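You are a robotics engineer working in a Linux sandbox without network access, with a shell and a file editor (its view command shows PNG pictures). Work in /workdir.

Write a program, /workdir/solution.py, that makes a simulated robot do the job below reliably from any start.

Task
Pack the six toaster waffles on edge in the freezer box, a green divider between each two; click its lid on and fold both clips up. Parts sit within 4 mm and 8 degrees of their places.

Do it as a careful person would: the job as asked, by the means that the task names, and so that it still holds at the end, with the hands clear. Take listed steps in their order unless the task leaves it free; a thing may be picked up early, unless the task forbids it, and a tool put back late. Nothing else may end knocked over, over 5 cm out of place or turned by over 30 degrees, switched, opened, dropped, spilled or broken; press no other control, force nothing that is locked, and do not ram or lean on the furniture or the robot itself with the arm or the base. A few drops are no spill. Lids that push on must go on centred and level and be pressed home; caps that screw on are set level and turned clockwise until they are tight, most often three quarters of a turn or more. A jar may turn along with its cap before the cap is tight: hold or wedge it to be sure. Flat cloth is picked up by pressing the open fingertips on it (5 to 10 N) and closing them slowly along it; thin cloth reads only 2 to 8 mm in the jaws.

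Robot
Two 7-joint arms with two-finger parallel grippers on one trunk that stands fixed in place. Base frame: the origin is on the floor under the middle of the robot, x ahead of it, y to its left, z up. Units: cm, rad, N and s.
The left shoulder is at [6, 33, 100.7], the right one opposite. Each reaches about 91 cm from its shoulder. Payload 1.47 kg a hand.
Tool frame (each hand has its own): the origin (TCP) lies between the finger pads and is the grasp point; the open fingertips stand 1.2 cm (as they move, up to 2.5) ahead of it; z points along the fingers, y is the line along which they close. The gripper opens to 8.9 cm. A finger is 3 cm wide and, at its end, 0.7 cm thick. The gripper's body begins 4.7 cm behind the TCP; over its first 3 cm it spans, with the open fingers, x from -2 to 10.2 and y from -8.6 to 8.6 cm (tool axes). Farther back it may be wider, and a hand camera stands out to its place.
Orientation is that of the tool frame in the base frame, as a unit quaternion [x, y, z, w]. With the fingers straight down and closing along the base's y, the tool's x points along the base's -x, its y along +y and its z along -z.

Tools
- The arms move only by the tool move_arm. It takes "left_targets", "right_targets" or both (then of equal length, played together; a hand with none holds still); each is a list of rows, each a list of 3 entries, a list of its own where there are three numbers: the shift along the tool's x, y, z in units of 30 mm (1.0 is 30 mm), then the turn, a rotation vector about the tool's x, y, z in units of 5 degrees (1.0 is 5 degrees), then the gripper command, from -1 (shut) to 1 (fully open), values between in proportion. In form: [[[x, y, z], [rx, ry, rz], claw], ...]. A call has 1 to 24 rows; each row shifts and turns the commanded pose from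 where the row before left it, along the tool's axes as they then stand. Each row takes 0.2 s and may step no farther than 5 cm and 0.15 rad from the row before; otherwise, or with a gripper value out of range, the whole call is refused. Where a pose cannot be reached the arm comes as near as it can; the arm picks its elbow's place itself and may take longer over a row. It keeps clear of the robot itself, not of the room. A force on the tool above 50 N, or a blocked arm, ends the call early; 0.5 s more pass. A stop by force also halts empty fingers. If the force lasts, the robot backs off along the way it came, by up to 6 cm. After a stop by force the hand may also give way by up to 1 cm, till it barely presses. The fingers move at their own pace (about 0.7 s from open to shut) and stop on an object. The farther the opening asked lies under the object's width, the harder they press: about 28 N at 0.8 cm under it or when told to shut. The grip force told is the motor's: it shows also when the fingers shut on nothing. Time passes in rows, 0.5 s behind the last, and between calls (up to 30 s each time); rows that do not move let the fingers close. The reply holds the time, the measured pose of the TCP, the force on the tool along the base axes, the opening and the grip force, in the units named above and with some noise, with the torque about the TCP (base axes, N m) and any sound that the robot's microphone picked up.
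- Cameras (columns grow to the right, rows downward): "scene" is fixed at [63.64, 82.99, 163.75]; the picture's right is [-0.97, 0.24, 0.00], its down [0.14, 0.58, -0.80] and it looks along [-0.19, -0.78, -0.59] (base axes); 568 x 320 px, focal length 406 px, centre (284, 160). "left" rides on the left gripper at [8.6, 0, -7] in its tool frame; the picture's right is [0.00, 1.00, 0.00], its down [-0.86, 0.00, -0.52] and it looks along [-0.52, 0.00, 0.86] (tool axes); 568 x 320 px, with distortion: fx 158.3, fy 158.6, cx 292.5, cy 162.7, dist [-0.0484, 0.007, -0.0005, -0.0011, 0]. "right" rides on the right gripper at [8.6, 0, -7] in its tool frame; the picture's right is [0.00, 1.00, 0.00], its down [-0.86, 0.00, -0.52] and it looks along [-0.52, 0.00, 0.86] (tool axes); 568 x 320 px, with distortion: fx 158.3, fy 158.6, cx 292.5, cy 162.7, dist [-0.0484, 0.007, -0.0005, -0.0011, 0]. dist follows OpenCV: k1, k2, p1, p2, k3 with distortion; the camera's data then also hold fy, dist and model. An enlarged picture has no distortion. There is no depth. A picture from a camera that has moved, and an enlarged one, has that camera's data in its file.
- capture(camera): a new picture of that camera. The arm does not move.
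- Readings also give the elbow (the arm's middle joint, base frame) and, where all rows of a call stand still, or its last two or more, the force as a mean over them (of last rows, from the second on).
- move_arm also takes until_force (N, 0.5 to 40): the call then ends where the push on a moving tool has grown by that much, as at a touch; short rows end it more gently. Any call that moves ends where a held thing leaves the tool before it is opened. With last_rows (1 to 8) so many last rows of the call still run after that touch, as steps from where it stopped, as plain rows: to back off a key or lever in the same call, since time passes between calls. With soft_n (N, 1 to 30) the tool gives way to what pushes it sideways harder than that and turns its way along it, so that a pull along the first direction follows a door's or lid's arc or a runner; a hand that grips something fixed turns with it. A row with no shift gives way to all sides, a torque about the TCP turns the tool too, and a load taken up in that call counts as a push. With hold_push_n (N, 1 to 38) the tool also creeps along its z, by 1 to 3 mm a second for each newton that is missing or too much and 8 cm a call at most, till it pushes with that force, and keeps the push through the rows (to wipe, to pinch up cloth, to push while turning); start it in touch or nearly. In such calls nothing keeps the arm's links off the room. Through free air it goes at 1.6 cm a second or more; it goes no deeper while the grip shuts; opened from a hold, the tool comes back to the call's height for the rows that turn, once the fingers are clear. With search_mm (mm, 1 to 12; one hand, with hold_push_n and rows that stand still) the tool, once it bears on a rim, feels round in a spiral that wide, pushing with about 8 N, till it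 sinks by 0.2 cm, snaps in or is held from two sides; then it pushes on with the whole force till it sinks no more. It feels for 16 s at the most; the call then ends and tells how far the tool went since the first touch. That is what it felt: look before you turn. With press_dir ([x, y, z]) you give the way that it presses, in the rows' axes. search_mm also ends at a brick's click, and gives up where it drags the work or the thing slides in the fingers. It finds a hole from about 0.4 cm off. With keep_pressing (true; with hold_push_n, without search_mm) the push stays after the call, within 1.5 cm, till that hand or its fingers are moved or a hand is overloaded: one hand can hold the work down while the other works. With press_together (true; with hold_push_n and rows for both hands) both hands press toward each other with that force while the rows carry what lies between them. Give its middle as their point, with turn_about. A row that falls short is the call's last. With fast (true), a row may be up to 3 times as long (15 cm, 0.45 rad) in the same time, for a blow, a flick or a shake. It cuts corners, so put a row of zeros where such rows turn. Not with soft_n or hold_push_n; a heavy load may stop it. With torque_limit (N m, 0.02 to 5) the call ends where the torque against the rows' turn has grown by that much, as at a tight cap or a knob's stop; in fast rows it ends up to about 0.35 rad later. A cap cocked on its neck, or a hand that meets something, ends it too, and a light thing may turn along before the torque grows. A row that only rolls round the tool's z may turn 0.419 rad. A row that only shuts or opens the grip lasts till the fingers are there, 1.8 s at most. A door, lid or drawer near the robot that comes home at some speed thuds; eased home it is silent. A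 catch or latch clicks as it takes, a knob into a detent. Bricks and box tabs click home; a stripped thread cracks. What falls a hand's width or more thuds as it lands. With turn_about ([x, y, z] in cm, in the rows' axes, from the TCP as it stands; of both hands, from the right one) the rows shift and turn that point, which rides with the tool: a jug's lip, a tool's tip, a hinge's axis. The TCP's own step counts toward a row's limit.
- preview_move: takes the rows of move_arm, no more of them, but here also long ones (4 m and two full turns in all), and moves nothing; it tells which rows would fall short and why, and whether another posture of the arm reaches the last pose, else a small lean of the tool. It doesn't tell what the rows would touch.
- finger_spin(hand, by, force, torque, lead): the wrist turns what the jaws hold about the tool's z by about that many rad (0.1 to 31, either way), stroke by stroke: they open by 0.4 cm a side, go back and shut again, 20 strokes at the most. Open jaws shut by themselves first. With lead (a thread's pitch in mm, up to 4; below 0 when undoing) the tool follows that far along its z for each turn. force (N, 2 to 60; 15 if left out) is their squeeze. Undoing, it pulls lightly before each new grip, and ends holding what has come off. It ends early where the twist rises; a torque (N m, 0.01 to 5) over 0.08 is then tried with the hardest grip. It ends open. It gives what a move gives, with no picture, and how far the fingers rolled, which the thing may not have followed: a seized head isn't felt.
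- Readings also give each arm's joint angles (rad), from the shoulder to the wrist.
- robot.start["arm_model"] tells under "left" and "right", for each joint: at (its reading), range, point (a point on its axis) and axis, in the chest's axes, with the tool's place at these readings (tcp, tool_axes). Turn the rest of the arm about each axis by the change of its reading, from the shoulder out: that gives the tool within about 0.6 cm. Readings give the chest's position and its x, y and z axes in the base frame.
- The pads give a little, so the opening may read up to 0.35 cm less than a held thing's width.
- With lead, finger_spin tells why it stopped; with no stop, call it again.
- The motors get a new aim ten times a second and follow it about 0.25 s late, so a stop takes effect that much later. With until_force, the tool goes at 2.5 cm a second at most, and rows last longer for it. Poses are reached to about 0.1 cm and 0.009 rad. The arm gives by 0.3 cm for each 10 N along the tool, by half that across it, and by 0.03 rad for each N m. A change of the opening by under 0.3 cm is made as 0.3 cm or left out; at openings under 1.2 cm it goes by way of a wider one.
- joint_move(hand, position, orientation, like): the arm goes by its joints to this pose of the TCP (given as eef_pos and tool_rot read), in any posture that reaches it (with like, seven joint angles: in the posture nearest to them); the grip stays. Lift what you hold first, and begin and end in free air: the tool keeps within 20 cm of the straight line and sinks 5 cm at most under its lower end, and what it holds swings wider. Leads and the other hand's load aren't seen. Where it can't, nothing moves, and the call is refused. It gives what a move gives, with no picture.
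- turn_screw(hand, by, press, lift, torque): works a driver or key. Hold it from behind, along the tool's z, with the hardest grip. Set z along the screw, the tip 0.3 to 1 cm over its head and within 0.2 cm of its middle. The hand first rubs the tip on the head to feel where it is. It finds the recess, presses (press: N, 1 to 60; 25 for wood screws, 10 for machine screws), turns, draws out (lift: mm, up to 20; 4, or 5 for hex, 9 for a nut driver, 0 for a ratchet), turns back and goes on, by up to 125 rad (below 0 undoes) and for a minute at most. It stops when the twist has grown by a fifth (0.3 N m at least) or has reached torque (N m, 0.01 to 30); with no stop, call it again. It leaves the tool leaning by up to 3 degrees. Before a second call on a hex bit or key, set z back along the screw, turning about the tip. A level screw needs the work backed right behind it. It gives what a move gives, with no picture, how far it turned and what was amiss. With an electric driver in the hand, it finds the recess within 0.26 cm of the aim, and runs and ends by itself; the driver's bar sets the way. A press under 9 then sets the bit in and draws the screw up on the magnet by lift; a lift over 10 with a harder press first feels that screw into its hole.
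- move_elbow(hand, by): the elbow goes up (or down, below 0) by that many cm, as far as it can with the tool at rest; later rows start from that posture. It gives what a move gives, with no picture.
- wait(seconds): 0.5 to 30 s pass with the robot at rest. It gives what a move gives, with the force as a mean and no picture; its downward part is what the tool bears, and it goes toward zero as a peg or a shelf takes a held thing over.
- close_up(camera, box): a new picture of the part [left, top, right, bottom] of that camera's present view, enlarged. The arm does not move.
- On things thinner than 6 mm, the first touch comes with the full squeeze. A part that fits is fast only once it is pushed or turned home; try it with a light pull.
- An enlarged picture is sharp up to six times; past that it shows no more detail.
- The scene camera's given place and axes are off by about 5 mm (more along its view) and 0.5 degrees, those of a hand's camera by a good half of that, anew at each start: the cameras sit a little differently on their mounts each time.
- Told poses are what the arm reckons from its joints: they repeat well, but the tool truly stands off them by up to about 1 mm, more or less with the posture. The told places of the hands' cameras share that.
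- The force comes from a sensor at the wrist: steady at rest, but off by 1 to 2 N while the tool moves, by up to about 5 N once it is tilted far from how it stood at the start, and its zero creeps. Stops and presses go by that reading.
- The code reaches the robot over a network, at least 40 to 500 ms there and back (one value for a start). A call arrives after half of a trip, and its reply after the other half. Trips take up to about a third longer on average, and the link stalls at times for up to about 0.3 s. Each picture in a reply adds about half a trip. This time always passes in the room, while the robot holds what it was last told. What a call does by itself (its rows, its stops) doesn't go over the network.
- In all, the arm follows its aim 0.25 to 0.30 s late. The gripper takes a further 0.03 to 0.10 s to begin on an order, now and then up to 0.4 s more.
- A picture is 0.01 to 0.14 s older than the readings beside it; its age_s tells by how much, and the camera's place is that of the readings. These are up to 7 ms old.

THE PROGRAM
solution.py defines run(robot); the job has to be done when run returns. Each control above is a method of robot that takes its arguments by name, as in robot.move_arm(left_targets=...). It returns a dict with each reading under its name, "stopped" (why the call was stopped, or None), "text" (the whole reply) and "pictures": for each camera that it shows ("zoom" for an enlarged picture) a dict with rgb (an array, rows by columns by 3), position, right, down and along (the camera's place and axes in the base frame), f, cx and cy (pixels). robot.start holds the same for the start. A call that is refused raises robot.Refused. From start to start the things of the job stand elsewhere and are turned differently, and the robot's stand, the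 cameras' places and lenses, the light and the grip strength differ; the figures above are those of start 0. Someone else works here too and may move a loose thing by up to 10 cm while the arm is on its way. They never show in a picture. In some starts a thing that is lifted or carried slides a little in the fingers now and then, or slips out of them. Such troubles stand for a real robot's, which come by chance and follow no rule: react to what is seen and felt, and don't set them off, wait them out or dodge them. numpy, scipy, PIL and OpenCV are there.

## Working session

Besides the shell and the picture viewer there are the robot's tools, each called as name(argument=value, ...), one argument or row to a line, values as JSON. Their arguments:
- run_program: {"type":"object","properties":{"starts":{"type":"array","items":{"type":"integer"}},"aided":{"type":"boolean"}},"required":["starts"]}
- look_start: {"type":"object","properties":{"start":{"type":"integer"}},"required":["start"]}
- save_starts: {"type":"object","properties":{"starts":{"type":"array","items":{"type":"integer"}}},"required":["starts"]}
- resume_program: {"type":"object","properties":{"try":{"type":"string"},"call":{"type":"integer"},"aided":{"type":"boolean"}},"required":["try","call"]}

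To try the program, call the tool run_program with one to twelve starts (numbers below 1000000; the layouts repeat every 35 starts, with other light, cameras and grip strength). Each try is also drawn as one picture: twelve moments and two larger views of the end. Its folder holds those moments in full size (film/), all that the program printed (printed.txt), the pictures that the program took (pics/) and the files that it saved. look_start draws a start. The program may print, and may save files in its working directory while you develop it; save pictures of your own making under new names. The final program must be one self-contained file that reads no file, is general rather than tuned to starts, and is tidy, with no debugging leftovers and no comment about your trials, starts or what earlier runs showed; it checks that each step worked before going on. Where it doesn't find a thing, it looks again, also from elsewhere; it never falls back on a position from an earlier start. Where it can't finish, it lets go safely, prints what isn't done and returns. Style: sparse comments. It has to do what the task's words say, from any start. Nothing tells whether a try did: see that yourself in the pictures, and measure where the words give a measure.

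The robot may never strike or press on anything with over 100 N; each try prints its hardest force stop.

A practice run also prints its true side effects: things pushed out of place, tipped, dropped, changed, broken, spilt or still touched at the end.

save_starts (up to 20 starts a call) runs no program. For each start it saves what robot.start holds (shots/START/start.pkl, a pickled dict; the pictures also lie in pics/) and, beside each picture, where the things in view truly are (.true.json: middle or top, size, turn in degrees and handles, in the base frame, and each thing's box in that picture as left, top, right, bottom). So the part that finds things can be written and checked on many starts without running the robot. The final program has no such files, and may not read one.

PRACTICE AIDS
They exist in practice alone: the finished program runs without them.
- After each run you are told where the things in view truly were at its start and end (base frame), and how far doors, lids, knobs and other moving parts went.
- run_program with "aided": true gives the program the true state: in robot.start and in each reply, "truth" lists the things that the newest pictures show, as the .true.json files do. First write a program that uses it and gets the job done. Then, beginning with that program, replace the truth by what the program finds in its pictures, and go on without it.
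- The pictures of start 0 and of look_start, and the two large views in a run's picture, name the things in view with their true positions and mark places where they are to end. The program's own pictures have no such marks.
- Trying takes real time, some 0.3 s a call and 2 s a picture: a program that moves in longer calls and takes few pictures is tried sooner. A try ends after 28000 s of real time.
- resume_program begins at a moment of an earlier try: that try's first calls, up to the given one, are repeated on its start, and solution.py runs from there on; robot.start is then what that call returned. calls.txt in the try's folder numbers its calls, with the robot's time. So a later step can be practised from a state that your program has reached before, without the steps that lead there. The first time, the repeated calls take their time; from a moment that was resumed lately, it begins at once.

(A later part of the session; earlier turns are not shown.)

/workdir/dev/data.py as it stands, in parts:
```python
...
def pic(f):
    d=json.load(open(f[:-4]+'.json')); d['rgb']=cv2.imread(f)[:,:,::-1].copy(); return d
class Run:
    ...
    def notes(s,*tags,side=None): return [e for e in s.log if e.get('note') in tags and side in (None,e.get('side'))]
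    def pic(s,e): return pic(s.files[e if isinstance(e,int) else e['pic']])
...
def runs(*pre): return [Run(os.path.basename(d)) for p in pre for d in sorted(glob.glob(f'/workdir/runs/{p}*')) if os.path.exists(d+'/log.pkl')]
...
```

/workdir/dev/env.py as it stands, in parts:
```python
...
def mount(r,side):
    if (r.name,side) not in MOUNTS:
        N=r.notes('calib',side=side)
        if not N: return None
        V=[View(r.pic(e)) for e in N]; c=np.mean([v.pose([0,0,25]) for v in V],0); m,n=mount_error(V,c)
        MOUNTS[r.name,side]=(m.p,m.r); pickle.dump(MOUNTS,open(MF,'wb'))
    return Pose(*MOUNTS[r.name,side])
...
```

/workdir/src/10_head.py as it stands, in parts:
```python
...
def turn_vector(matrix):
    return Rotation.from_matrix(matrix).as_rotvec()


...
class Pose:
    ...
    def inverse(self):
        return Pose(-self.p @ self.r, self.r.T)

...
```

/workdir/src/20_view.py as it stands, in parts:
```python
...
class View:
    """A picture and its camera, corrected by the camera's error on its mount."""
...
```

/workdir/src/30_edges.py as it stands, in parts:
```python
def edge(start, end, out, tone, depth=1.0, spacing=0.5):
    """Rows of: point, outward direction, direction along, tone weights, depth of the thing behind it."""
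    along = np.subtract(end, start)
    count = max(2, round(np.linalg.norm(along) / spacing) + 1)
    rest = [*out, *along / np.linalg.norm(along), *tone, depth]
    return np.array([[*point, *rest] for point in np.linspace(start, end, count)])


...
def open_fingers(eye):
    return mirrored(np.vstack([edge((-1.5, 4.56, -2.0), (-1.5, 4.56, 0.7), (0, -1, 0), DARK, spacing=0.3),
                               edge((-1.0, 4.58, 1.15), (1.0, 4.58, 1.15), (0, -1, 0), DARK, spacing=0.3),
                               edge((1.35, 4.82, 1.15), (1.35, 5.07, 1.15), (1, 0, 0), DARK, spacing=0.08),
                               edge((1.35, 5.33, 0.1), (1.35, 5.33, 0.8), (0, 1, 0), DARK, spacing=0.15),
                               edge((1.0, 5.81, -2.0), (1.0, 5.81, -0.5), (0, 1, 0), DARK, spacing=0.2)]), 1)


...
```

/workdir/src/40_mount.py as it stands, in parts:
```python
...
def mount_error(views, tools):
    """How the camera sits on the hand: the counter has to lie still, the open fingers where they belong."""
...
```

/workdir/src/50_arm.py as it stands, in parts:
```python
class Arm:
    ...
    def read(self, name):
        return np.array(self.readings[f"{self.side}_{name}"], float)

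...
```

```bash
cd /workdir && cat src/30_edges.py src/40_mount.py
```

```text
def edge(start, end, out, tone, depth=1.0, spacing=0.5):
    """Rows of: point, outward direction, direction along, tone weights, depth of the thing behind it."""
    along = np.subtract(end, start)
    count = max(2, round(np.linalg.norm(along) / spacing) + 1)
    rest = [*out, *along / np.linalg.norm(along), *tone, depth]
    return np.array([[*point, *rest] for point in np.linspace(start, end, count)])


def mirrored(rows, axis):
    flip = np.ones(rows.shape[1])
    flip[axis:9:3] = -1
    return np.vstack([rows, rows * flip])


def rectangle(x, y, z, tone, depth=1.0):
    return np.vstack([mirrored(edge((x, 0.4 - y, z), (x, y - 0.4, z), (1, 0, 0), tone, depth, 0.8), 0),
                      mirrored(edge((0.4 - x, y, z), (x - 0.4, y, z), (0, 1, 0), tone, depth, 0.6), 1)])


def beyond(eye, rows):
    return ((eye - rows[:, :3]) * rows[:, 3:6]).sum(1)


def open_fingers(eye):
    return mirrored(np.vstack([edge((-1.5, 4.72, -2.0), (-1.5, 4.72, 0.7), (0, -1, 0), DARK, spacing=0.3),
                               edge((-1.0, 4.72, 1.15), (1.0, 4.72, 1.15), (0, -1, 0), DARK, spacing=0.3),
                               edge((1.35, 4.95, 1.15), (1.35, 5.2, 1.15), (1, 0, 0), DARK, spacing=0.08),
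                               edge((1.35, 5.4, 0.1), (1.35, 5.4, 0.8), (0, 1, 0), DARK, spacing=0.15),
                               edge((1.0, 6.0, -2.0), (1.0, 6.0, -0.5), (0, 1, 0), DARK, spacing=0.2)]), 1)


def box_edges(eye):
    rim = rectangle(BOX_X, BOX_Y, BOX_H, GREY, WALL / 2)
    rim[beyond(eye, rim) > 0, 2] = 0
    end, top = HINGE_X + CLIP_LEN, HINGE_H + 0.15
    clip = np.vstack([edge((end, 0.3 - CLIP_Y, top + 0.5), (end, CLIP_Y - 0.3, top + 0.5), (1, 0, 0), BLUE),
                      mirrored(edge((HINGE_X, CLIP_Y, top), (end - 0.4, CLIP_Y, top), (0, 1, 0), BLUE, spacing=0.3), 1)])
    clips = mirrored(clip, 0)
    clips[beyond(eye, clips) > 0, 2] = top - 0.3
    return np.vstack([rim, clips])


def lid_edges(eye):
    top = rectangle(BOX_X, BOX_Y, LID_H, BLUE)
    # Seen along a side, the blue rim below merges with the top.
    slant = beyond(eye, top) / (eye[2] - LID_H)
    return top[(slant < -0.07) | (slant > 0.06)]


def part_edges(part):
    def edges(eye):
        rows, middle = [], np.array([part.x, 0, part.z]) - [part.corner, 0, part.corner]
        if part is DIVIDER:
            rows.append(edge((-4.4, part.y, part.z), (4.4, part.y, part.z), (0, 1, 0), part.tone, part.y))
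        else:
            arc = [(4.7 * np.sin(a), part.y, 4.7 * np.cos(a)) for a in rad(np.linspace(-60, 60, 20))]
            rows += [edge(a, b, (0, 1, 0), part.tone, part.y) for a, b in zip(arc[::2], arc[1::2])]
        for side in (-1, 1):
            centre = middle * [side, 0, 1 if side * eye[0] < part.x else -1]
            sight = eye - centre
            angle = np.arctan2(sight[0], sight[2]) + side * np.arccos(min(1, part.corner / np.hypot(*sight[::2])))
            out = np.array([np.sin(angle), 0, np.cos(angle)])
            tip = centre + part.corner * out
            rows.append(edge(tip, tip + [0, 0.4 * part.y, 0], out, part.tone, spacing=0.2 * part.y))
        return mirrored(np.vstack(rows), 1)

    return edges


def row_edges(part, offsets):
    def edges(eye):
        rows = part_edges(part)(eye)[::2]
        return np.vstack([rows + y * np.eye(rows.shape[1])[1] for y in offsets])

    return edges


def search(views, model, guess, reach, swing, cell):
    """The level pose near the guess at which the model's edges show best, and how well (at most 1)."""
    rows = model(guess.inverse()(views[0].pose.p) if reach < 3 else 40 * UP)
    gap = max(0.2, 1.4 * cell)
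    probes = np.stack([rows[:, :3] - rows[:, 3:6] * np.minimum(gap, rows[:, 13:]), rows[:, :3] + rows[:, 3:6] * gap], 1)
    size = np.linalg.norm(probes[..., :2], axis=-1).max()
    cells, margin = int(reach / cell), int(size / cell) + 2
    keys = [(round(z / (2 * cell)) * 2 * cell, *tone) for z, tone in zip(rows[:, 2], rows[:, 9:13])]
    planes = {}
    for view in views:
        blur = 0.3 * cell * view.focal[0] / (view.pose.p[2] - guess.p[2])
        tones = cv2.GaussianBlur(view.tones, (5, 5), blur)
        for key in set(keys):
            flat = view.sample(grid(guess.p, cells + margin, cell, guess.p[2] + key[0]), tones)
            planes.setdefault(key, []).append(flat @ np.float32(key[1:]))
    planes = {key: np.array(layers) for key, layers in planes.items()}
    best, width = (-1.0, guess), 2 * cells + 1
    for yaw in guess.yaw + np.linspace(-swing, swing, 2 * int(swing * size / (1.6 * cell)) + 1):
        total, count = np.zeros((2, len(views), width, width), np.float32)
        for key, pair in zip(keys, np.rint(level((0, 0, 0), yaw)(probes) / cell).astype(int) + margin):
            contrast = np.subtract(*[planes[key][:, y:y + width, x:x + width] for x, y, _ in pair])
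            seen = contrast == contrast
            total += np.where(seen, np.clip(contrast, -0.5, 1), 0)
            count += seen
        score = total.sum(0) / np.maximum(count.sum(0), 0.55 * len(keys) * len(views))
        y, x = np.unravel_index(score.argmax(), score.shape)
        if score[y, x] > best[0]:
            best = (float(score[y, x]), level(guess.p + cell * np.array([x - cells, y - cells, 0]), yaw))
    return best[1], best[0]


def trace(view, rows, pose, width):
    """Which rows have an edge in the picture within the width, and where, in the thing's frame."""
    steps = np.linspace(-1.3 * width, 1.3 * width, 53)
    across = rows[:, None, :3] + steps[:, None] * rows[:, None, 3:6]
    tones = np.mean([view.sample(pose(across + side * rows[:, None, 6:9])) for side in (-0.05, 0, 0.05)], 0)
    profile = np.einsum("nsk,nk->ns", tones, rows[:, 9:13])
    fall = -np.nan_to_num(gaussian_filter1d(profile, 2, axis=1, order=1, truncate=2.5))
    peak = (fall * np.exp(-0.5 * (steps / width) ** 2))[:, 6:-6].argmax(1) + 6
    index = np.arange(len(rows))
    before, at, after = (fall[index, peak + k] for k in (-1, 0, 1))
    fine = np.clip((after - before) / np.maximum(2 * (2 * at - before - after), 1e-9), -1, 1)
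    found = (profile[index, peak - 6] - profile[index, peak + 6] > 0.22) & (at >= np.maximum(before, after))
    return found, rows[:, :3] + (steps[peak] + fine * (steps[1] - steps[0]))[:, None] * rows[:, 3:6]


def edge_misses(rows, eye, rays):
    normals = np.cross(rays, rows[:, 6:9])
    return ((rows[:, :3] - eye) * normals).sum(1) / np.linalg.norm(normals, axis=1)


def fit(view, model, pose, play, widths=(0.45, 0.22)):
    """Move the pose, about as freely as play allows per axis, onto the picture's edges.

    Returns it with the share of the edges in sight that agree with it.
    """
    def moved(x):
        return pose * Pose(x[:3] * play[:3], turn(x[3:] * play[3:]))

    def misses(x):
        back = moved(x).inverse()
        return np.concatenate([edge_misses(rows[found], back(view.pose.p), rays @ back.r.T)] + 16 * [0.01 * x])

    x = np.zeros(6)
    for width in widths:
        rows = model(moved(x).inverse()(view.pose.p))
        found, points = trace(view, rows, moved(x), width)
        rays = moved(x)(points[found]) - view.pose.p
        x = least_squares(misses, x, loss="cauchy", f_scale=width / 4).x
    in_sight = np.isfinite(view.sample(moved(x)(rows[None, :, :3]))[0, :, 0]).sum()
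    return moved(x), (abs(misses(x)[:found.sum()]) < 0.11).sum() / max(in_sight, 0.3 * len(rows))


def counter_matches(views):
    """Rays of two views each that meet in one speck of the counter."""
    centre = np.mean([view.pose([0, 0, 28]) for view in views], 0)
    sift, cells, cell = cv2.SIFT_create(2500, contrastThreshold=0.012, enable_precise_upscale=True), 280, 0.1
    spots = []
    for view in views:
        grey = view.sample(grid(centre, cells, cell, COUNTER), cv2.cvtColor(view.rgb, cv2.COLOR_RGB2GRAY))
        keys, codes = sift.detectAndCompute(grey, None)
        places = np.array([[*((np.array(key.pt) - cells) * cell + centre[:2]), COUNTER] for key in keys])
        if len(keys) > 10:
            spots.append((view, places, codes))
    pairs = []
    for (one, places, codes), (two, others, other_codes) in itertools.combinations(spots, 2):
        matches = cv2.BFMatcher(cv2.NORM_L2, True).match(codes, other_codes)
        a, b = places[[m.queryIdx for m in matches]], others[[m.trainIdx for m in matches]]
        near = np.flatnonzero((np.linalg.norm(a - b, axis=1) < 1.8) & [m.distance < 260 for m in matches])
        near = near[::len(near) // 150 + 1]
        pairs.append([(view.told, view.pose.inverse()(points[near])) for view, points in ((one, a), (two, b))])
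    return pairs


def mount_error(views, tools):
    """How the camera sits on the hand: the counter has to lie still, the open fingers where they belong."""
    pairs = counter_matches(views)
    fingers, rays = [], []
    for view, tool in zip(views, tools):
        seen = fit(view, open_fingers, tool, (0.5, 0.5, 0.5, 0, 0, 0), (0.9, 0.5, 0.3))[0]
        rows = open_fingers(None)
        found, points = trace(view, rows, seen, 0.25)
        fingers.append(rows[found])
        rays.append((seen(points[found]) - view.pose.p) @ view.pose.r)
    fingers, rays, camera = np.vstack(fingers), np.vstack(rays), tools[0].inverse() * views[0].told

    def landing(eye, directions):
        directions = directions @ eye.r.T
        return eye.p[:2] + directions[:, :2] * (COUNTER - eye.p[2]) / directions[:, 2:]

    def misses(x):
        mount = Pose(x[:3], turn(x[3:] / 50))
        eye = camera * mount
        gaps = [np.subtract(*[landing(told * mount, part) for told, part in pair]).ravel() for pair in pairs]
        return np.concatenate(gaps + 12 * [edge_misses(fingers, eye.p, rays @ eye.r.T)] + 50 * [0.04 * x])

    x = np.zeros(6)
    for scale in (0.3, 0.1, 0.05):
        x = least_squares(misses, x, loss="cauchy", f_scale=scale).x
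    return Pose(x[:3], turn(x[3:] / 50))
```

```bash
cd /workdir && cat src/50_arm.py dev/spy.py
```

```text
class Arm:
    def __init__(self, robot, side, readings):
        self.robot, self.side, self.readings = robot, side, readings
        model = robot.start["arm_model"][side]
        self.shoulder = np.add(readings["chest position"], model["point"][0])
        self.wrist_sign = -np.sign(np.dot(model["axis"][6], model["tool_axes"][2]))
        self.aim, self.jaw = self.pose, FULL_OPEN
        self.mount = None
        self.heard = []

    def read(self, name):
        return np.array(self.readings[f"{self.side}_{name}"], float)

    @property
    def pose(self):
        return Pose(self.read("eef_pos"), Rotation.from_quat(self.read("tool_rot")).as_matrix())

    def slack(self, *poses):
        """How much farther the arm could stretch at the worst of these poses."""
        spans = []
        for pose in poses:
            wrist = (pose([0, 0, -WRIST_BACK]) - self.shoulder) @ pose.r
            spans.append(np.hypot(wrist[2], np.hypot(*wrist[:2]) - WRIST_SIDE))
        return ARM_LENGTH - max(spans)

    def between(self, start, goal, step):
        """Poses from start to goal, turning the way that the wrist joint has room for."""
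        swing = wrap(hand_heading(goal.r) - hand_heading(start.r))
        if abs(swing) > 0.5:
            wrist = (self.wrist_sign * self.read("joint angles")[6]
                     + wrap(hand_heading(start.r) - hand_heading(self.aim.r))
                     - wrap(bearing(goal.p - self.shoulder) - bearing(self.aim.p - self.shoulder)))
            swing = wrap(wrist + swing) - wrist
        rest = turn_vector((turn(swing * UP) @ start.r).T @ goal.r)
        count = int(max(np.linalg.norm(goal.p - start.p) / step, (abs(swing) + np.linalg.norm(rest)) / (0.138 + step / 500))) + 1
        return [Pose(start.p + t * (goal.p - start.p), turn(t * swing * UP) @ start.r @ turn(t * rest))
                for t in np.arange(1, count + 1) / count]

    def rows(self, poses):
        claw = float(np.clip(2 * self.jaw / FULL_OPEN - 1, -1, 1))
        steps = [a.inverse() * b for a, b in zip([self.aim] + poses, poses)]
        return [[(s.p / 3).tolist(), (turn_vector(s.r) / rad(5)).tolist(), claw] for s in steps]

    def send(self, poses, pressing=False, **options):
        reply = self.robot.move_arm(**{self.side + "_targets": self.rows(poses)}, **options)
        self.readings.update(reply)
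        self.heard += [word for word in ("snap", "click", "thud") for _ in range(str(reply.get("heard")).count(word))]
        miss = poses[-1].inverse() * self.pose
        twist = turn_vector(miss.r)
        short = not pressing and (np.linalg.norm(miss.p) > 0.4 or np.linalg.norm(twist) > 0.03)
        if reply["stopped"] or short:
            self.aim = self.pose
        elif pressing:
            self.aim = poses[-1]
        else:
            self.aim = poses[-1] * Pose(0.3 * miss.p, turn(0.3 * twist))
        return reply["stopped"] or ("fell short" if short else None)

    def within(self, pose):
        """The pose, drawn toward the shoulder till the arm can reach it."""
        for _ in range(200):
            if self.slack(pose) > 0.6:
                break
            pose = pose + (self.shoulder - pose.p) * [0.004, 0.004, 0]
        return pose

    def through(self, goals, step):
        return [pose for start, goal in zip([self.aim, *goals], goals) for pose in self.between(start, goal, step)]

    def move(self, *goals, jaw=None, step=4.0, **options):
        """Go through the goals. Returns None, or why the hand did not get there."""
        if jaw is not None:
            self.jaw = jaw
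        poses = self.through([self.within(pose) for pose in self.through(goals, step)], 4.9)
        for k in range(0, len(poses), 24):
            trouble = self.send(poses[k:k + 24], **options)
            if trouble:
                return trouble
        return None

    def travel(self, goal, height, jaw=None):
        """Up to the height, across and down to the goal."""
        corners = [pose.at_height(height) for pose in (self.aim, goal) if pose.p[2] < height]
        return self.move(*corners, goal, jaw=jaw)

    def grip(self, width):
        self.jaw = width
        for _ in range(3):
            self.send([self.aim], pressing=True)
            if abs(self.read("opening") - width) < 0.3 or self.read("grip_force") > 2:
                break
        return float(self.read("opening"))

    def look(self, points=None):
        """A new picture, enlarged round these points if some are given."""
        if points is None:
            return View(self.robot.capture(camera=self.side)["pictures"][self.side], self.mount)
        wide = View(self.robot.start["pictures"][self.side])
        wide.pose = self.pose * Pose(CAMERA_AT, np.column_stack([[0, 1, 0], np.cross(CAMERA_AXIS, [0, 1, 0]), CAMERA_AXIS]))
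        return zoom(self.robot, self.side, wide, points, self.mount)


def zoom(robot, camera, wide, points, mount=None):
    pixels = wide.project(points).reshape(-1, 2)
    size = np.array(wide.rgb.shape[1::-1])
    low = np.clip(pixels.min(0), 0, size - 40)
    high = np.clip(pixels.max(0), low + 40, size)
    reply = robot.close_up(camera=camera, box=[int(v) for v in (*low, *high)])
    return View(reply["pictures"]["zoom"], mount)


import pickle, time
np.set_printoptions(precision=2, suppress=True, linewidth=200)
class Spy:
    """Logs every call to log.txt and log.pkl."""
    def __init__(s, robot):
        s.r = robot; s.start = robot.start; s.Refused = robot.Refused; s.log = []; s.n = 0; s.npic = 0
        s.truth = robot.start.get('truth'); s.f = open('log.txt', 'w'); s.last = robot.start
    def note(s, *a, **data):
        s.f.write('# ' + ' '.join(str(x) for x in a) + '\n'); s.f.flush()
        if data: s.log.append(dict(note=a[0], pic=s.npic-1, truth=s.truth, **data))
    def close(s):
        pickle.dump(s.log, open('log.pkl', 'wb')); s.f.close()
    def __getattr__(s, name):
        def call(**kw):
            rep = getattr(s.r, name)(**kw); s.n += 1
            if rep.get('pictures'):
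                s.truth = rep.get('truth'); s.npic += 1
                s.f.write(f"{s.n} {name} {kw} pic {s.npic-1}\n")
            elif 'time_s' in rep:
                s.last = rep
                for h in ('left', 'right'):
                    if h+'_targets' in kw or kw.get('hand') == h:
                        s.f.write(f"{s.n} t{rep['time_s']} {name[:5]} {h[0]} n{len(kw.get(h+'_targets',[]))} p{rep[h+'_eef_pos']} F{rep[h+'_force']} o{rep[h+'_opening']}/{rep[h+'_grip_force']} q{np.round(rep[h+'_joint angles'],1).tolist()} {rep.get('heard') or ''} {'STOP '+rep['stopped'][8:110] if rep['stopped'] else ''}\n")
            else: s.f.write(f"{s.n} {name} {rep['text'][:300]}\n")
            s.log.append(dict(call=name, n=s.n, pic=s.npic-1 if rep.get('pictures') else None, kw={k: v for k, v in kw.items() if 'targets' not in k}, rep={k: v for k, v in rep.items() if k not in ('pictures', 'text')}))
            return rep
        return call
```

```bash
cd /workdir && cat dev/aided2.py
```

```text
from collections import namedtuple
from scipy.optimize import linear_sum_assignment
Part = namedtuple('Part', 'name count half jaw squeeze release clear')
DIVIDER = Part('divider', 5, 3.7, 1.8, 0, 1.5, 99.7); WAFFLE = Part('toaster waffle', 6, 4.95, 2.7, 1.63, 2.05, 102.2)
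def block(x, y, z0, z1): return np.array(list(itertools.product((-x, x), (-y, y), (z0, z1))))
def apart(a, b): return np.linalg.norm((a-b)[:2])
def run(robot):
    robot = Spy(robot)
    try: work(robot)
    except Stuck as e: print('STUCK', robot.n, e)
    finally: robot.close()
def work(robot):
    rd = dict(robot.start); arms = [Arm(robot, s, rd) for s in ('left', 'right')]
    def true(name, near=None):
        L = [t for t in robot.truth if t['name'] == name]
        if near is not None: L.sort(key=lambda t: np.linalg.norm(np.array(t['centre'])[:2]-near[:2]))
        return [level(t['centre'], rad(t['yaw'])) for t in L]
    def chk(a, t):
        if t and 'force on the tool changed' not in t:
            print('!!', robot.n, a.side, t[:90], a.pose.p, a.read('joint angles'))
            if 'held thing' not in t: raise Stuck('move')
        return t
    def go(a, *g, **k): return chk(a, a.move(*g, **k))
    def fly(a, g, z=107.5, **k): return chk(a, a.travel(g, z, **k))
    seen = {}
    def look(a, what, pts=None, **kw):
        a.look(pts); robot.note(what, side=a.side, p=a.pose.p, r=a.pose.r, opening=float(a.read('opening')), **kw); watch(what)
    def watch(what):
        for t in robot.truth:
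            if t['name'] in ('divider', 'toaster waffle') or 'yaw' not in t or (t['name'].endswith('lid') and t['centre'][2] > 95): continue
            o = seen.get(t['name'], t); seen[t['name']] = t
            if apart(np.array(o['centre']), np.array(t['centre'])) > (1.2 if what == 'shut' else .45): print('MOVED', t['name'], robot.n, what, o['centre'], t['centre'], t['yaw']-o['yaw'])
    watch('')
    box = true('freezer box')[0].at_height(COUNTER); lid = true('freezer box lid')[0]
    src = {p: true(p.name) for p in (DIVIDER, WAFFLE)}
    main, other = sorted(arms, key=lambda a: np.linalg.norm(a.shoulder-lid.p))
    def park(a): fly(a, Pose(a.shoulder+[27, 12*np.sign(a.shoulder[1]), 20], hand_frame(0)), 109)
    c0 = np.mean([d.p for d in src[DIVIDER]], 0)
    def overview(a, c, tag='overview', yaw=0):
        R = hand_frame(bearing(c-a.shoulder)+yaw, rad(40)); fly(a, Pose(np.r_[c[:2], 95]-R@(CAMERA_AT+34*CAMERA_AXIS), R), jaw=FULL_OPEN); look(a, tag)
    def calib(a):
        c = c0.copy(); c[2] = 95; d = c-a.shoulder; r = bearing(d); c[:2] = a.shoulder[:2]+d[:2]/np.hypot(*d[:2])*min(np.hypot(*d[:2])+3,50)
        for yaw, lean in ((75, 25), (0, 0), (0, 50), (-75, 25)):
            R = hand_frame(r+rad(yaw), rad(lean))
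            go(a, Pose(c-R@(CAMERA_AT+(24 if lean<40 else 27)*CAMERA_AXIS), R), jaw=FULL_OPEN); look(a, 'calib')
        a.mount = Pose()
    park(other); overview(main, np.array([55, main.shoulder[1]*.45, 0])); calib(main); cur = [main]; overview(main, box.p, 'overview box')
    def use(a):
        if a is not cur[0]:
            park(cur[0]); cur[0] = a
            if a.mount is None: calib(a)
    def seebox(a, tag):
        nonlocal box
        look(a, tag, box(block(9.2, 10, 4, 7)), box=(box.p, box.yaw)); n = true('freezer box')
        if not n: look(a, 'wide'); n = true('freezer box')
        n = n[0].at_height(COUNTER).facing(box.yaw); d = np.linalg.norm(n.p-box.p); box = n
        if d > .6: look(a, 'wide')
        return d
    def dropped(a, name):
        p = a.pose.p; robot.wait(seconds=1); look(a, 'dropped'); overview(a, p, 'overview dropped'); overview(a, p, 'overview dropped', -1)
        print('DROP', name, a.heard, 'hand', p, [(t['centre'], t['yaw'], t['tilt']) for t in robot.truth if t['name'] == name and (name.endswith('lid') or abs(t['tilt']-90*(name != 'divider')) > 4 or abs(t['centre'][2]-95.2-1.35*(name != 'divider')) > .35)])
    for part in (DIVIDER, WAFFLE):
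        name, half = part.name, part.half; ys = [PITCH*(k-(part.count-1)/2) for k in range(part.count)]
        def hold(lean):
            R = hand_frame(0, lean); d = 2.6 if part is DIVIDER else 2.1-1.25*np.sin(lean)
            return Pose(np.array([0.9*np.sin(lean), 0, half-d])-2.45*R[:, 2], R)
        def slot(a, y): return (box*Pose([0, y, FLOOR+half])).facing(bearing(box.p-a.shoulder))
        def restock(a, near):
            overview(a, near); src[part] = [level(t['centre'], rad(t['yaw'])) for t in robot.truth if t['name'] == name and abs(t['tilt']-90*(part is WAFFLE)) < 5 and np.any(abs(box.inverse()(t['centre'])[:2]) > [5, 9])]
        for attempt in range(12):
            if not ys or not src[part]: break
            def way(y, it):
                best = (1e3, None, None, None)
                for a, lean, flip in itertools.product(arms, (15, 25, 35, 45), (0, 1)):
                    H = hold(rad(lean)); s = slot(a, y); i = it.facing(s.yaw+flip*np.pi)
                    c = lean+50*(a is other)+15*flip-0.001*(apart(i.p, main.shoulder)-apart(s.p, main.shoulder))**2
                    if c < best[0] and abs(wrap(i.yaw-bearing(i.p-a.shoulder))) < 2.3 and a.slack(i*H+4.5*UP, s.at_height(99.4+half)*H) > 1: best = (c, a, lean, i)
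                return best
            ways = [[way(y, it) for it in src[part]] for y in ys]
            pairs = [(i, j) for i, j in zip(*linear_sum_assignment([[w[0] for w in row] for row in ways])) if ways[i][j][1]]
            if not pairs: raise Stuck('reach')
            i, j = min(pairs, key=lambda ij: apart(src[part][ij[1]].p, main.shoulder)-100*(ways[ij[0]][ij[1]][1] is other))
            _, a, lean, it = ways[i][j]; y = ys[i]; H = hold(rad(lean)); use(a)
            robot.note('item', name, y, a.side, lean)
            fly(a, it*H+4.5*UP, jaw=part.jaw)
            look(a, 'pick '+name, it(block(6, 5, -half, half)), item=(it.p, it.yaw)); n = true(name, it.p)
            if not n or np.linalg.norm(n[0].p-it.p) > 0.6 or abs(wrap(n[0].yaw-it.yaw, np.pi)) > .06: restock(a, it.p); continue
            it = n[0].facing(it.yaw)
            if go(a, it*H+3.2*UP, it*H, until_force=4): print('pick blocked', name, robot.n, a.pose.p-(it*H).p); restock(a, it.p); continue
            a.grip(part.squeeze); H = Pose((it.inverse()*a.pose).p*[1, 0, 1], H.r); src[part].pop(j); high = (it.at_height(part.clear+half)*H).p[2]
            for k in range(3):
                t = fly(a, (slot(a, y)*H).at_height(high), high)
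                if t or seebox(a, 'place '+name) < .6: break
            e = a.pose*H.inverse(); n = [t for t in robot.truth if t['name'] == name]; n.sort(key=lambda t: np.linalg.norm(t['centre']-e.p))
            d = e.inverse()(n[0]['centre'])
            if t or np.linalg.norm(d) > 3: dropped(a, name); restock(a, it.p); continue
            if np.linalg.norm(d) > 0.33: print('SLID', name, robot.n, d, n[0]['tilt'], n[0]['foot_top_z']); H = Pose(-d*[1,0,1])*H; look(a, 'slid')
            go(a, slot(a, y)*H+(6.7 if part is DIVIDER else 7.9)*UP)
            t = go(a, slot(a, y)*H+0.1*UP, until_force=4, step=1); gap = (a.pose.p-(slot(a, y)*H).p)[2]
            if gap > 0.5: print('place blocked', name, robot.n, gap)
            a.grip(part.release); go(a, a.aim+4.5*UP); ys.pop(i)
            if attempt % 3 == 1: look(a, 'placed '+name, box(block(9.2, 10, 4, 7)), y=y)
    use(main); a = main
    overview(a, box.p, 'overview full'); seebox(a, 'full')
    for t in robot.truth:
        if t['name'] in (DIVIDER.name, WAFFLE.name):
            d = box.inverse()(t['centre']); w = t['name'] != 'divider'
            if abs(d[0]) > .35 or abs(wrap(d[1]-w*PITCH/2, PITCH)) > .3 or abs(d[2]-4.1-1.25*w) > .2: print('OFF', t['name'], d, t['tilt'])
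    for attempt in range(4):
        opts = []; l = lid.at_height(COUNTER)
        for lean in (10, 20, 30, 40, 50, 60):
            for q in range(4):
                R = hand_frame(q*np.pi/2, rad(lean)); w = 1.6 if q % 2 else 7.0
                H = Pose(turn(q*np.pi/2*UP)@[-1.5*max(0, 1-lean/45), 0, LID_H+0.25]-R@[-1.5, 0, tips_ahead(w)], R)
                for b in (box, box*HALF_TURN):
                    if a.slack(l*H+3*UP, b*H+11*UP) > 1: opts.append((lean+(0 if q % 2 else 25)+10*abs(wrap(hand_heading((b*H).r)-bearing(b.p-a.shoulder)))+10*abs(wrap(hand_heading((l*H).r)-bearing(l.p-a.shoulder))), lean, w, H, b.yaw))
        if not opts: raise Stuck('lid reach')
        _, lean, w, H, by = min(opts, key=lambda o: o[0]); robot.note('lid', lean, w)
        fly(a, l*H+3*UP, 108, jaw=4 if w < 2 else FULL_OPEN)
        look(a, 'pick lid'); look(a, 'pick lid zoom', l(block(7, 11, 0, 6))); n = true('freezer box lid')[0].facing(lid.yaw); d = np.linalg.norm(n.p-lid.p); lid = n
        if d > 0.6: continue
        l = lid.at_height(COUNTER); box = box.facing(by)
        if go(a, l*H, until_force=4): print('lid pick blocked', a.pose.p-(l*H).p)
        o = a.grip(w-1.2); H = l.inverse()*a.pose; robot.note('lid grip', o)
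        if not fly(a, box*H+11*UP, (box*H).p[2]+11.2): break
        dropped(a, 'freezer box lid'); lid = true('freezer box lid')[0]
        if abs(lid.p[2]-94.5) > .2: raise Stuck('lid')
    look(a, 'held lid'); e = a.pose*H.inverse(); d = e.inverse()(true('freezer box lid')[0].p)-[0, 0, 3.55]
    if np.linalg.norm(d) > 0.25: print('SLID lid', d, [(t['yaw']-np.degrees(e.yaw), t['tilt']) for t in robot.truth if t['name'] == 'freezer box lid']); H = Pose(-d)*H
    n = true('freezer box')
    if n and np.linalg.norm(n[0].p[:2]-box.p[:2]) > .5: box = n[0].at_height(COUNTER).facing(by); go(a, box*H+11*UP)
    go(a, box*H+5.7*UP, until_force=5, step=1); print('lid', lean, w, 'rests %.2f' % (a.pose.p-(box*H).p)[2], end=' ')
    for k in range(14):
        a.send([a.aim+(-0.2)*UP, a.aim+(-0.4)*UP], pressing=True)
        if 'snap' in a.heard or a.read('force')[2] > 40: break
    print(a.heard, a.read('force'), '%.2f' % (a.pose.p-(box*H).p)[2])
    a.move(a.aim+(0.4*k+.4)*UP, pressing=True); a.grip(4 if w < 2 else FULL_OPEN); go(a, a.aim+3*UP); look(a, 'lid on'); box = true('freezer box lid')[0].at_height(COUNTER)
    def pushers(a, side):
        for (inward, lean), roll in itertools.product(((0, 0), (0, 10), (1, 35), (1, 45), (1, 55)), (0, 15, -15, 25, -25, 35, -35, 45, -45)):
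            R = hand_frame(np.pi*inward, rad(lean), rad(roll)); T = Pose(-R@[1.5 if inward else -1.5, 0, 2.45], R)
            twist = abs(wrap(hand_heading((side*T).r)-bearing(side.p-a.shoulder))); c = abs(roll)+(lean-35 if inward else 3*lean)+25*twist
            if twist < 2.2 and a.slack(side*Pose([10, 0, 7])*T, side*Pose([6.5, 0, 7.5])*T) > 1.5: yield (a, side, c, T, (inward, lean, roll))
    def cost(plan):
        w = [(s*Pose([7, 0, 7])*T)([0, 0, -WRIST_BACK]) for a, s, c, T, _ in plan]
        gap = min(np.linalg.norm((np.linspace(p[0].shoulder, w[k], 12)-w[1-k])[:, :2], axis=1).min() for k, p in enumerate(plan))
        return plan[0][2]+plan[1][2]+12*max(0, 26-gap)
    for attempt in range(3):
        plan = min((p for s in (box, box*HALF_TURN) for p in itertools.product(pushers(main, s), pushers(other, s*HALF_TURN))), key=cost, default=None)
        if not plan: raise Stuck('clip reach')
        for a, side, _, T, how in plan:
            fly(a, side*Pose([10, 0, 7])*T, 109, jaw=0); look(a, 'clip')
        n = true('freezer box lid')[0].at_height(COUNTER)
        if apart(n.p, box.p) < .4: break
        box = n; park(other)
    for a, side, _, T, how in plan:
        at = lambda x, z: side*Pose([x, 0, z])*T
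        if go(a, at(9.7, 4.3), until_force=4): print('clip approach blocked', robot.n)
        r = 2.3 if how[0] else 2.45+how[1]*.01
        go(a, *[at(HINGE_X+r*np.cos(t), 4.3+2.55*np.sin(t)) for t in rad([0, 0, 10, 20, 30, 40, 50, 60, 68, 75])])
    clicks = lambda: sum(a.heard.count('click') for a in arms)
    for k in range(16):
        for m, s, *_ in plan:
            if clicks() < 2: m.send([m.aim+(-0.2)*s.r[:, 0]], pressing=True)
        f = main.read('force')@plan[0][1].r[:, 0]
        if clicks() >= 2 or f > 36: break
    print('clips', [p[4] for p in plan], clicks(), 'F %.1f' % f, k)
    for part in (0.2*k+.2, 2.5):
        for m, s, *_ in plan: m.send([m.aim+part*s.r[:, 0]], pressing=True)
    look(other, 'shut'); park(other); fly(main, main.aim.at_height(109)); overview(main, box.p, 'end'); park(main)
```

```bash
cd /workdir && cat dev/env.py dev/data.py dev/cal1.py
```

```text
import sys,time,warnings; sys.path.insert(0,'/workdir/dev')
from data import *
for f in sorted(glob.glob('/workdir/src/[1-4]*.py')): exec(compile(open(f).read(),f,'exec'))
MF='/workdir/dev/mounts.pkl'
MOUNTS=pickle.load(open(MF,'rb')) if os.path.exists(MF) else {}
def true(e,name): return [level(t['centre'],rad(t['yaw'])) for t in e['truth'] if t['name']==name]
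def mount(r,side):
    if (r.name,side) not in MOUNTS:
        N=r.notes('calib',side=side)
        if not N: return None
        V=[View(r.pic(e)) for e in N]; c=np.mean([v.pose([0,0,25]) for v in V],0); m,n=mount_error(V,c)
        MOUNTS[r.name,side]=(m.p,m.r); pickle.dump(MOUNTS,open(MF,'wb'))
    return Pose(*MOUNTS[r.name,side])
def view(r,e):
    T=Pose(e['p'],e['r']); return View(r.pic(e),mount(r,e['side']),[T(s) for s in hand_shape(e['opening'])])
def draw(v,model,pose,S=1,width=.25):
    im=cv2.resize((255*(v.rgb/255)**.7).astype(np.uint8),None,fx=S,fy=S,interpolation=cv2.INTER_CUBIC)
    rows=model(pose.inverse()(v.pose.p)); f,p=trace(v,rows,pose,width)
    for pts,c in((rows[:,:3],(255,0,0)),(p[f],(0,255,255))):
        for q in (v.project(pose(pts))+.5)*S-.5: cv2.circle(im,tuple(np.clip(np.round(q),-99,9999).astype(int)),1,c,-1)
    return im
import pickle,glob,json,cv2,numpy as np,os
np.set_printoptions(precision=2,suppress=True,linewidth=200)
def pic(f):
    d=json.load(open(f[:-4]+'.json')); d['rgb']=cv2.imread(f)[:,:,::-1].copy(); return d
class Run:
    def __init__(s,name):
        s.name=name; s.dir=f'/workdir/runs/{name}'; s.log=pickle.load(open(s.dir+'/log.pkl','rb'))
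        s.files=[f for f in sorted(glob.glob(s.dir+'/pics/*.png'),key=lambda f:(int(f.split('/')[-1].split('_')[0]),f)) if not f.split('/')[-1].startswith('000_')]
    def notes(s,*tags,side=None): return [e for e in s.log if e.get('note') in tags and side in (None,e.get('side'))]
    def pic(s,e): return pic(s.files[e if isinstance(e,int) else e['pic']])
    def first(s,cam): return pic(f'{s.dir}/pics/000_{cam}.png')
def runs(*pre): return [Run(os.path.basename(d)) for p in pre for d in sorted(glob.glob(f'/workdir/runs/{p}*')) if os.path.exists(d+'/log.pkl')]
def mont(ims,cols,out='/workdir/v/a.png',sc=1):
    ims=[np.dstack([i]*3) if i.ndim==2 else i for i in ims]
    ims=[cv2.resize(np.clip(i,0,255).astype(np.uint8),None,fx=sc,fy=sc,interpolation=cv2.INTER_AREA) for i in ims]
    H=max(i.shape[0] for i in ims);W=max(i.shape[1] for i in ims)
    ims=[np.pad(i,((0,H-i.shape[0]),(0,W-i.shape[1]),(0,0))) for i in ims]
    while len(ims)%cols: ims.append(ims[0]*0)
    cv2.imwrite(out,np.vstack([np.hstack(ims[i:i+cols]) for i in range(0,len(ims),cols)])[:,:,::-1])
exec(open('/workdir/dev/env.py').read())
def pairs_of(views, centre, cells=330):
    sift, cell = cv2.SIFT_create(2500, contrastThreshold=0.012, enable_precise_upscale=True), 0.1
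    spots=[]
    for i,view in enumerate(views):
        grey = view.sample(grid(centre, cells, cell, COUNTER), cv2.cvtColor(view.rgb, cv2.COLOR_RGB2GRAY))
        keys, codes = sift.detectAndCompute(grey, None)
        places = np.array([[*((np.array(key.pt) - cells) * cell + centre[:2]), COUNTER] for key in keys])
        if len(keys) > 10: spots.append((i,view, places, codes))
    P={}
    for (i,one, places, codes), (j,two, others, oc) in itertools.combinations(spots, 2):
        ms = cv2.BFMatcher(cv2.NORM_L2, True).match(codes, oc)
        a, b = places[[m.queryIdx for m in ms]], others[[m.trainIdx for m in ms]]
        near = np.flatnonzero((np.linalg.norm(a - b, axis=1) < 1.6)&(np.array([m.distance for m in ms])<250))
        if len(near)>8: P[i,j]=[(view.told, view.pose.inverse()(pts[near])) for view, pts in ((one, a), (two, b))]
    return P
def solve(P,free,cap=80):
    A=[[],[]]
    for pair in P.values():
        n=len(pair[0][1]); sel=np.linspace(0,n-1,min(n,cap)).astype(int)
        for k,(t,r) in enumerate(pair): A[k].append((np.tile(t.p,(len(sel),1)),np.tile(t.r,(len(sel),1,1)),(r/r[:,2:])[sel]))
    A=[[np.concatenate(c) for c in zip(*a)] for a in A]
    def res(y):
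        x=np.zeros(11); x[free]=y; out=[]
        for p,R,r in A:
            q=r.copy(); rr=(q[:,:2]**2).sum(1,keepdims=True); q[:,:2]=q[:,:2]*(1+x[7]/100+x[10]/100*rr)+x[8:10]/158
            d=np.einsum('nij,nj->ni',R,q@turn(np.radians(x[3:6])).T); c=p+R@x[:3]
            out.append(c[:,:2]+d[:,:2]*(91+x[6]-c[:,2:])/d[:,2:])
        return (out[0]-out[1]).ravel()
    y=np.zeros(len(free))
    for s in (.3,.1,.04): y=least_squares(res,y,loss='cauchy',f_scale=s).x
    return y,np.median(abs(res(y)))
if __name__=='__main__':
  for r in runs('015_start0','015_start1','016_start107','016_start197','016_start286','016_start360'):
    N=r.notes('calib','overview','overview box','pick lid','overview full','lid on','end',side='right')+r.notes('place divider',side='right')[::2]
    V=[View(r.pic(e)) for e in N]; c=np.mean([v.pose([0,0,25]) for v in V],0); P=pairs_of(V,c); print(r.name,V[0].focal,V[0].centre,V[0].dist[0])
    for free in (range(6),range(7),[0,1,2,3,4,5,7],[0,1,2,3,4,5,7,8,9,10]):
        y,m=solve(P,list(free)); print('  ',y,round(m,3))
```

```bash
cd /workdir && python - <<'E'
import re
s=open('src/30_edges.py').read()
s=s.replace("edge((-1.5, 4.72, -2.0), (-1.5, 4.72, 0.7)","edge((-1.5, 4.56, -2.0), (-1.5, 4.56, 0.7)")
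s=s.replace("edge((-1.0, 4.72, 1.15), (1.0, 4.72, 1.15)","edge((-1.0, 4.58, 1.15), (1.0, 4.58, 1.15)")
s=s.replace("edge((1.35, 5.4, 0.1), (1.35, 5.4, 0.8)","edge((1.35, 5.33, 0.1), (1.35, 5.33, 0.8)")
s=s.replace("edge((1.0, 6.0, -2.0), (1.0, 6.0, -0.5)","edge((1.0, 5.81, -2.0), (1.0, 5.81, -0.5)")
s=s.replace("edge((1.35, 4.95, 1.15), (1.35, 5.2, 1.15)","edge((1.35, 4.82, 1.15), (1.35, 5.07, 1.15)")
open('src/30_edges.py','w').write(s)
E
cat > dev/t_mount.py <<'E'
exec(open('/workdir/dev/env.py').read())
for r in runs('015','016'):
  for side in ('right','left'):
    N=r.notes('calib',side=side)
    if not N: continue
    N=r.notes('overview',side=side)[:1]+N
    t=time.time(); V=[View(r.pic(e)) for e in N]; m=mount_error(V,[Pose(e['p'],e['r']) for e in N]); ref=mount(r,side)
    d=ref.inverse()*m
    print(r.name,side,'ref',ref.p,np.degrees(turn_vector(ref.r)),'| d',d.p,np.degrees(turn_vector(d.r)),'at 16:',d([0,3,16])-[0,3,16],'%.1fs'%(time.time()-t))
E
python dev/t_mount.py; nproc
```

```text
015_start0 right ref [ 0.28  0.07 -0.19] [ 0.24 -0.07 -0.26] | d [-0.05 -0.25 -0.08] [-0.4   0.12  0.16] at 16: [-0.02 -0.14 -0.1 ] 1.2s
015_start1 right ref [-0.33 -0.35  0.71] [-0.46 -0.01 -0.09] | d [-0.08  0.24 -0.12] [ 0.43  0.14 -0.22] at 16: [-0.03  0.12 -0.1 ] 1.9s
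015_start12 right ref [0.01 0.21 0.25] [-0.15  0.22  0.03] | d [ 0.04 -0.12 -0.04] [-0.18 -0.08  0.1 ] at 16: [ 0.01 -0.07 -0.05] 1.3s
015_start12 left ref [ 0.16 -0.08 -0.39] [ 0.08 -0.06  0.17] | d [-0.05  0.03  0.  ] [ 0.04  0.09 -0.07] at 16: [-0.03  0.02  0.  ] 0.6s
015_start32 left ref [ 0.24 -0.16 -0.21] [ 0.26 -0.04  0.2 ] | d [-0.03 -0.09 -0.19] [-0.17  0.05  0.06] at 16: [-0.02 -0.04 -0.2 ] 1.2s
016_start102 left ref [0.08 0.18 0.04] [-0.01 -0.04  0.21] | d [ 0.02 -0.02 -0.17] [-0.04 -0.01 -0.04] at 16: [ 0.01 -0.01 -0.18] 1.2s
016_start107 right ref [ 0.05 -0.3  -0.27] [ 0.01 -0.13  0.09] | d [ 0.04 -0.05 -0.  ] [-0.07 -0.06 -0.11] at 16: [ 0.03 -0.03 -0.01] 1.1s
016_start148 right ref [ 0.05 -0.1  -0.22] [-0.12 -0.13  0.11] | d [-0.03  0.07 -0.09] [ 0.13  0.05 -0.11] at 16: [-0.01  0.04 -0.09] 1.2s
016_start197 right ref [ 0.12 -0.09  0.4 ] [-0.16 -0.08  0.4 ] | d [-0.1  -0.   -0.03] [-0.02  0.15 -0.19] at 16: [-0.05  0.   -0.03] 1.1s
016_start229 right ref [-0.23  0.36 -0.12] [ 0.09  0.14 -0.3 ] | d [ 0.1  -0.03 -0.05] [-0.   -0.12 -0.05] at 16: [ 0.07 -0.03 -0.05] 0.8s
016_start250 right ref [-0.47  0.17  0.29] [ 0.2  -0.32 -0.13] | d [ 0.03 -0.12 -0.11] [-0.19 -0.06  0.09] at 16: [ 0.01 -0.07 -0.12] 1.6s
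016_start286 right ref [ 0.12 -0.18  0.45] [-0.2  -0.19  0.42] | d [-0.19  0.05 -0.08] [0.1  0.25 0.14] at 16: [-0.13  0.02 -0.08] 1.2s
016_start324 right ref [-0.14  0.15  0.19] [ 0.3   0.23 -0.26] | d [ 0.13 -0.1  -0.09] [-0.16 -0.21  0.15] at 16: [ 0.07 -0.05 -0.1 ] 1.2s
016_start360 right ref [0.09 0.19 0.37] [-0.06  0.23 -0.23] | d [ 0.13 -0.05 -0.03] [-0.08 -0.18 -0.06] at 16: [ 0.08 -0.03 -0.03] 1.2s
016_start409 right ref [-0.22 -0.   -0.35] [ 0.2  -0.04  0.11] | d [ 0.11 -0.09  0.01] [-0.15 -0.15  0.07] at 16: [ 0.06 -0.04  0.  ] 0.9s
2
```

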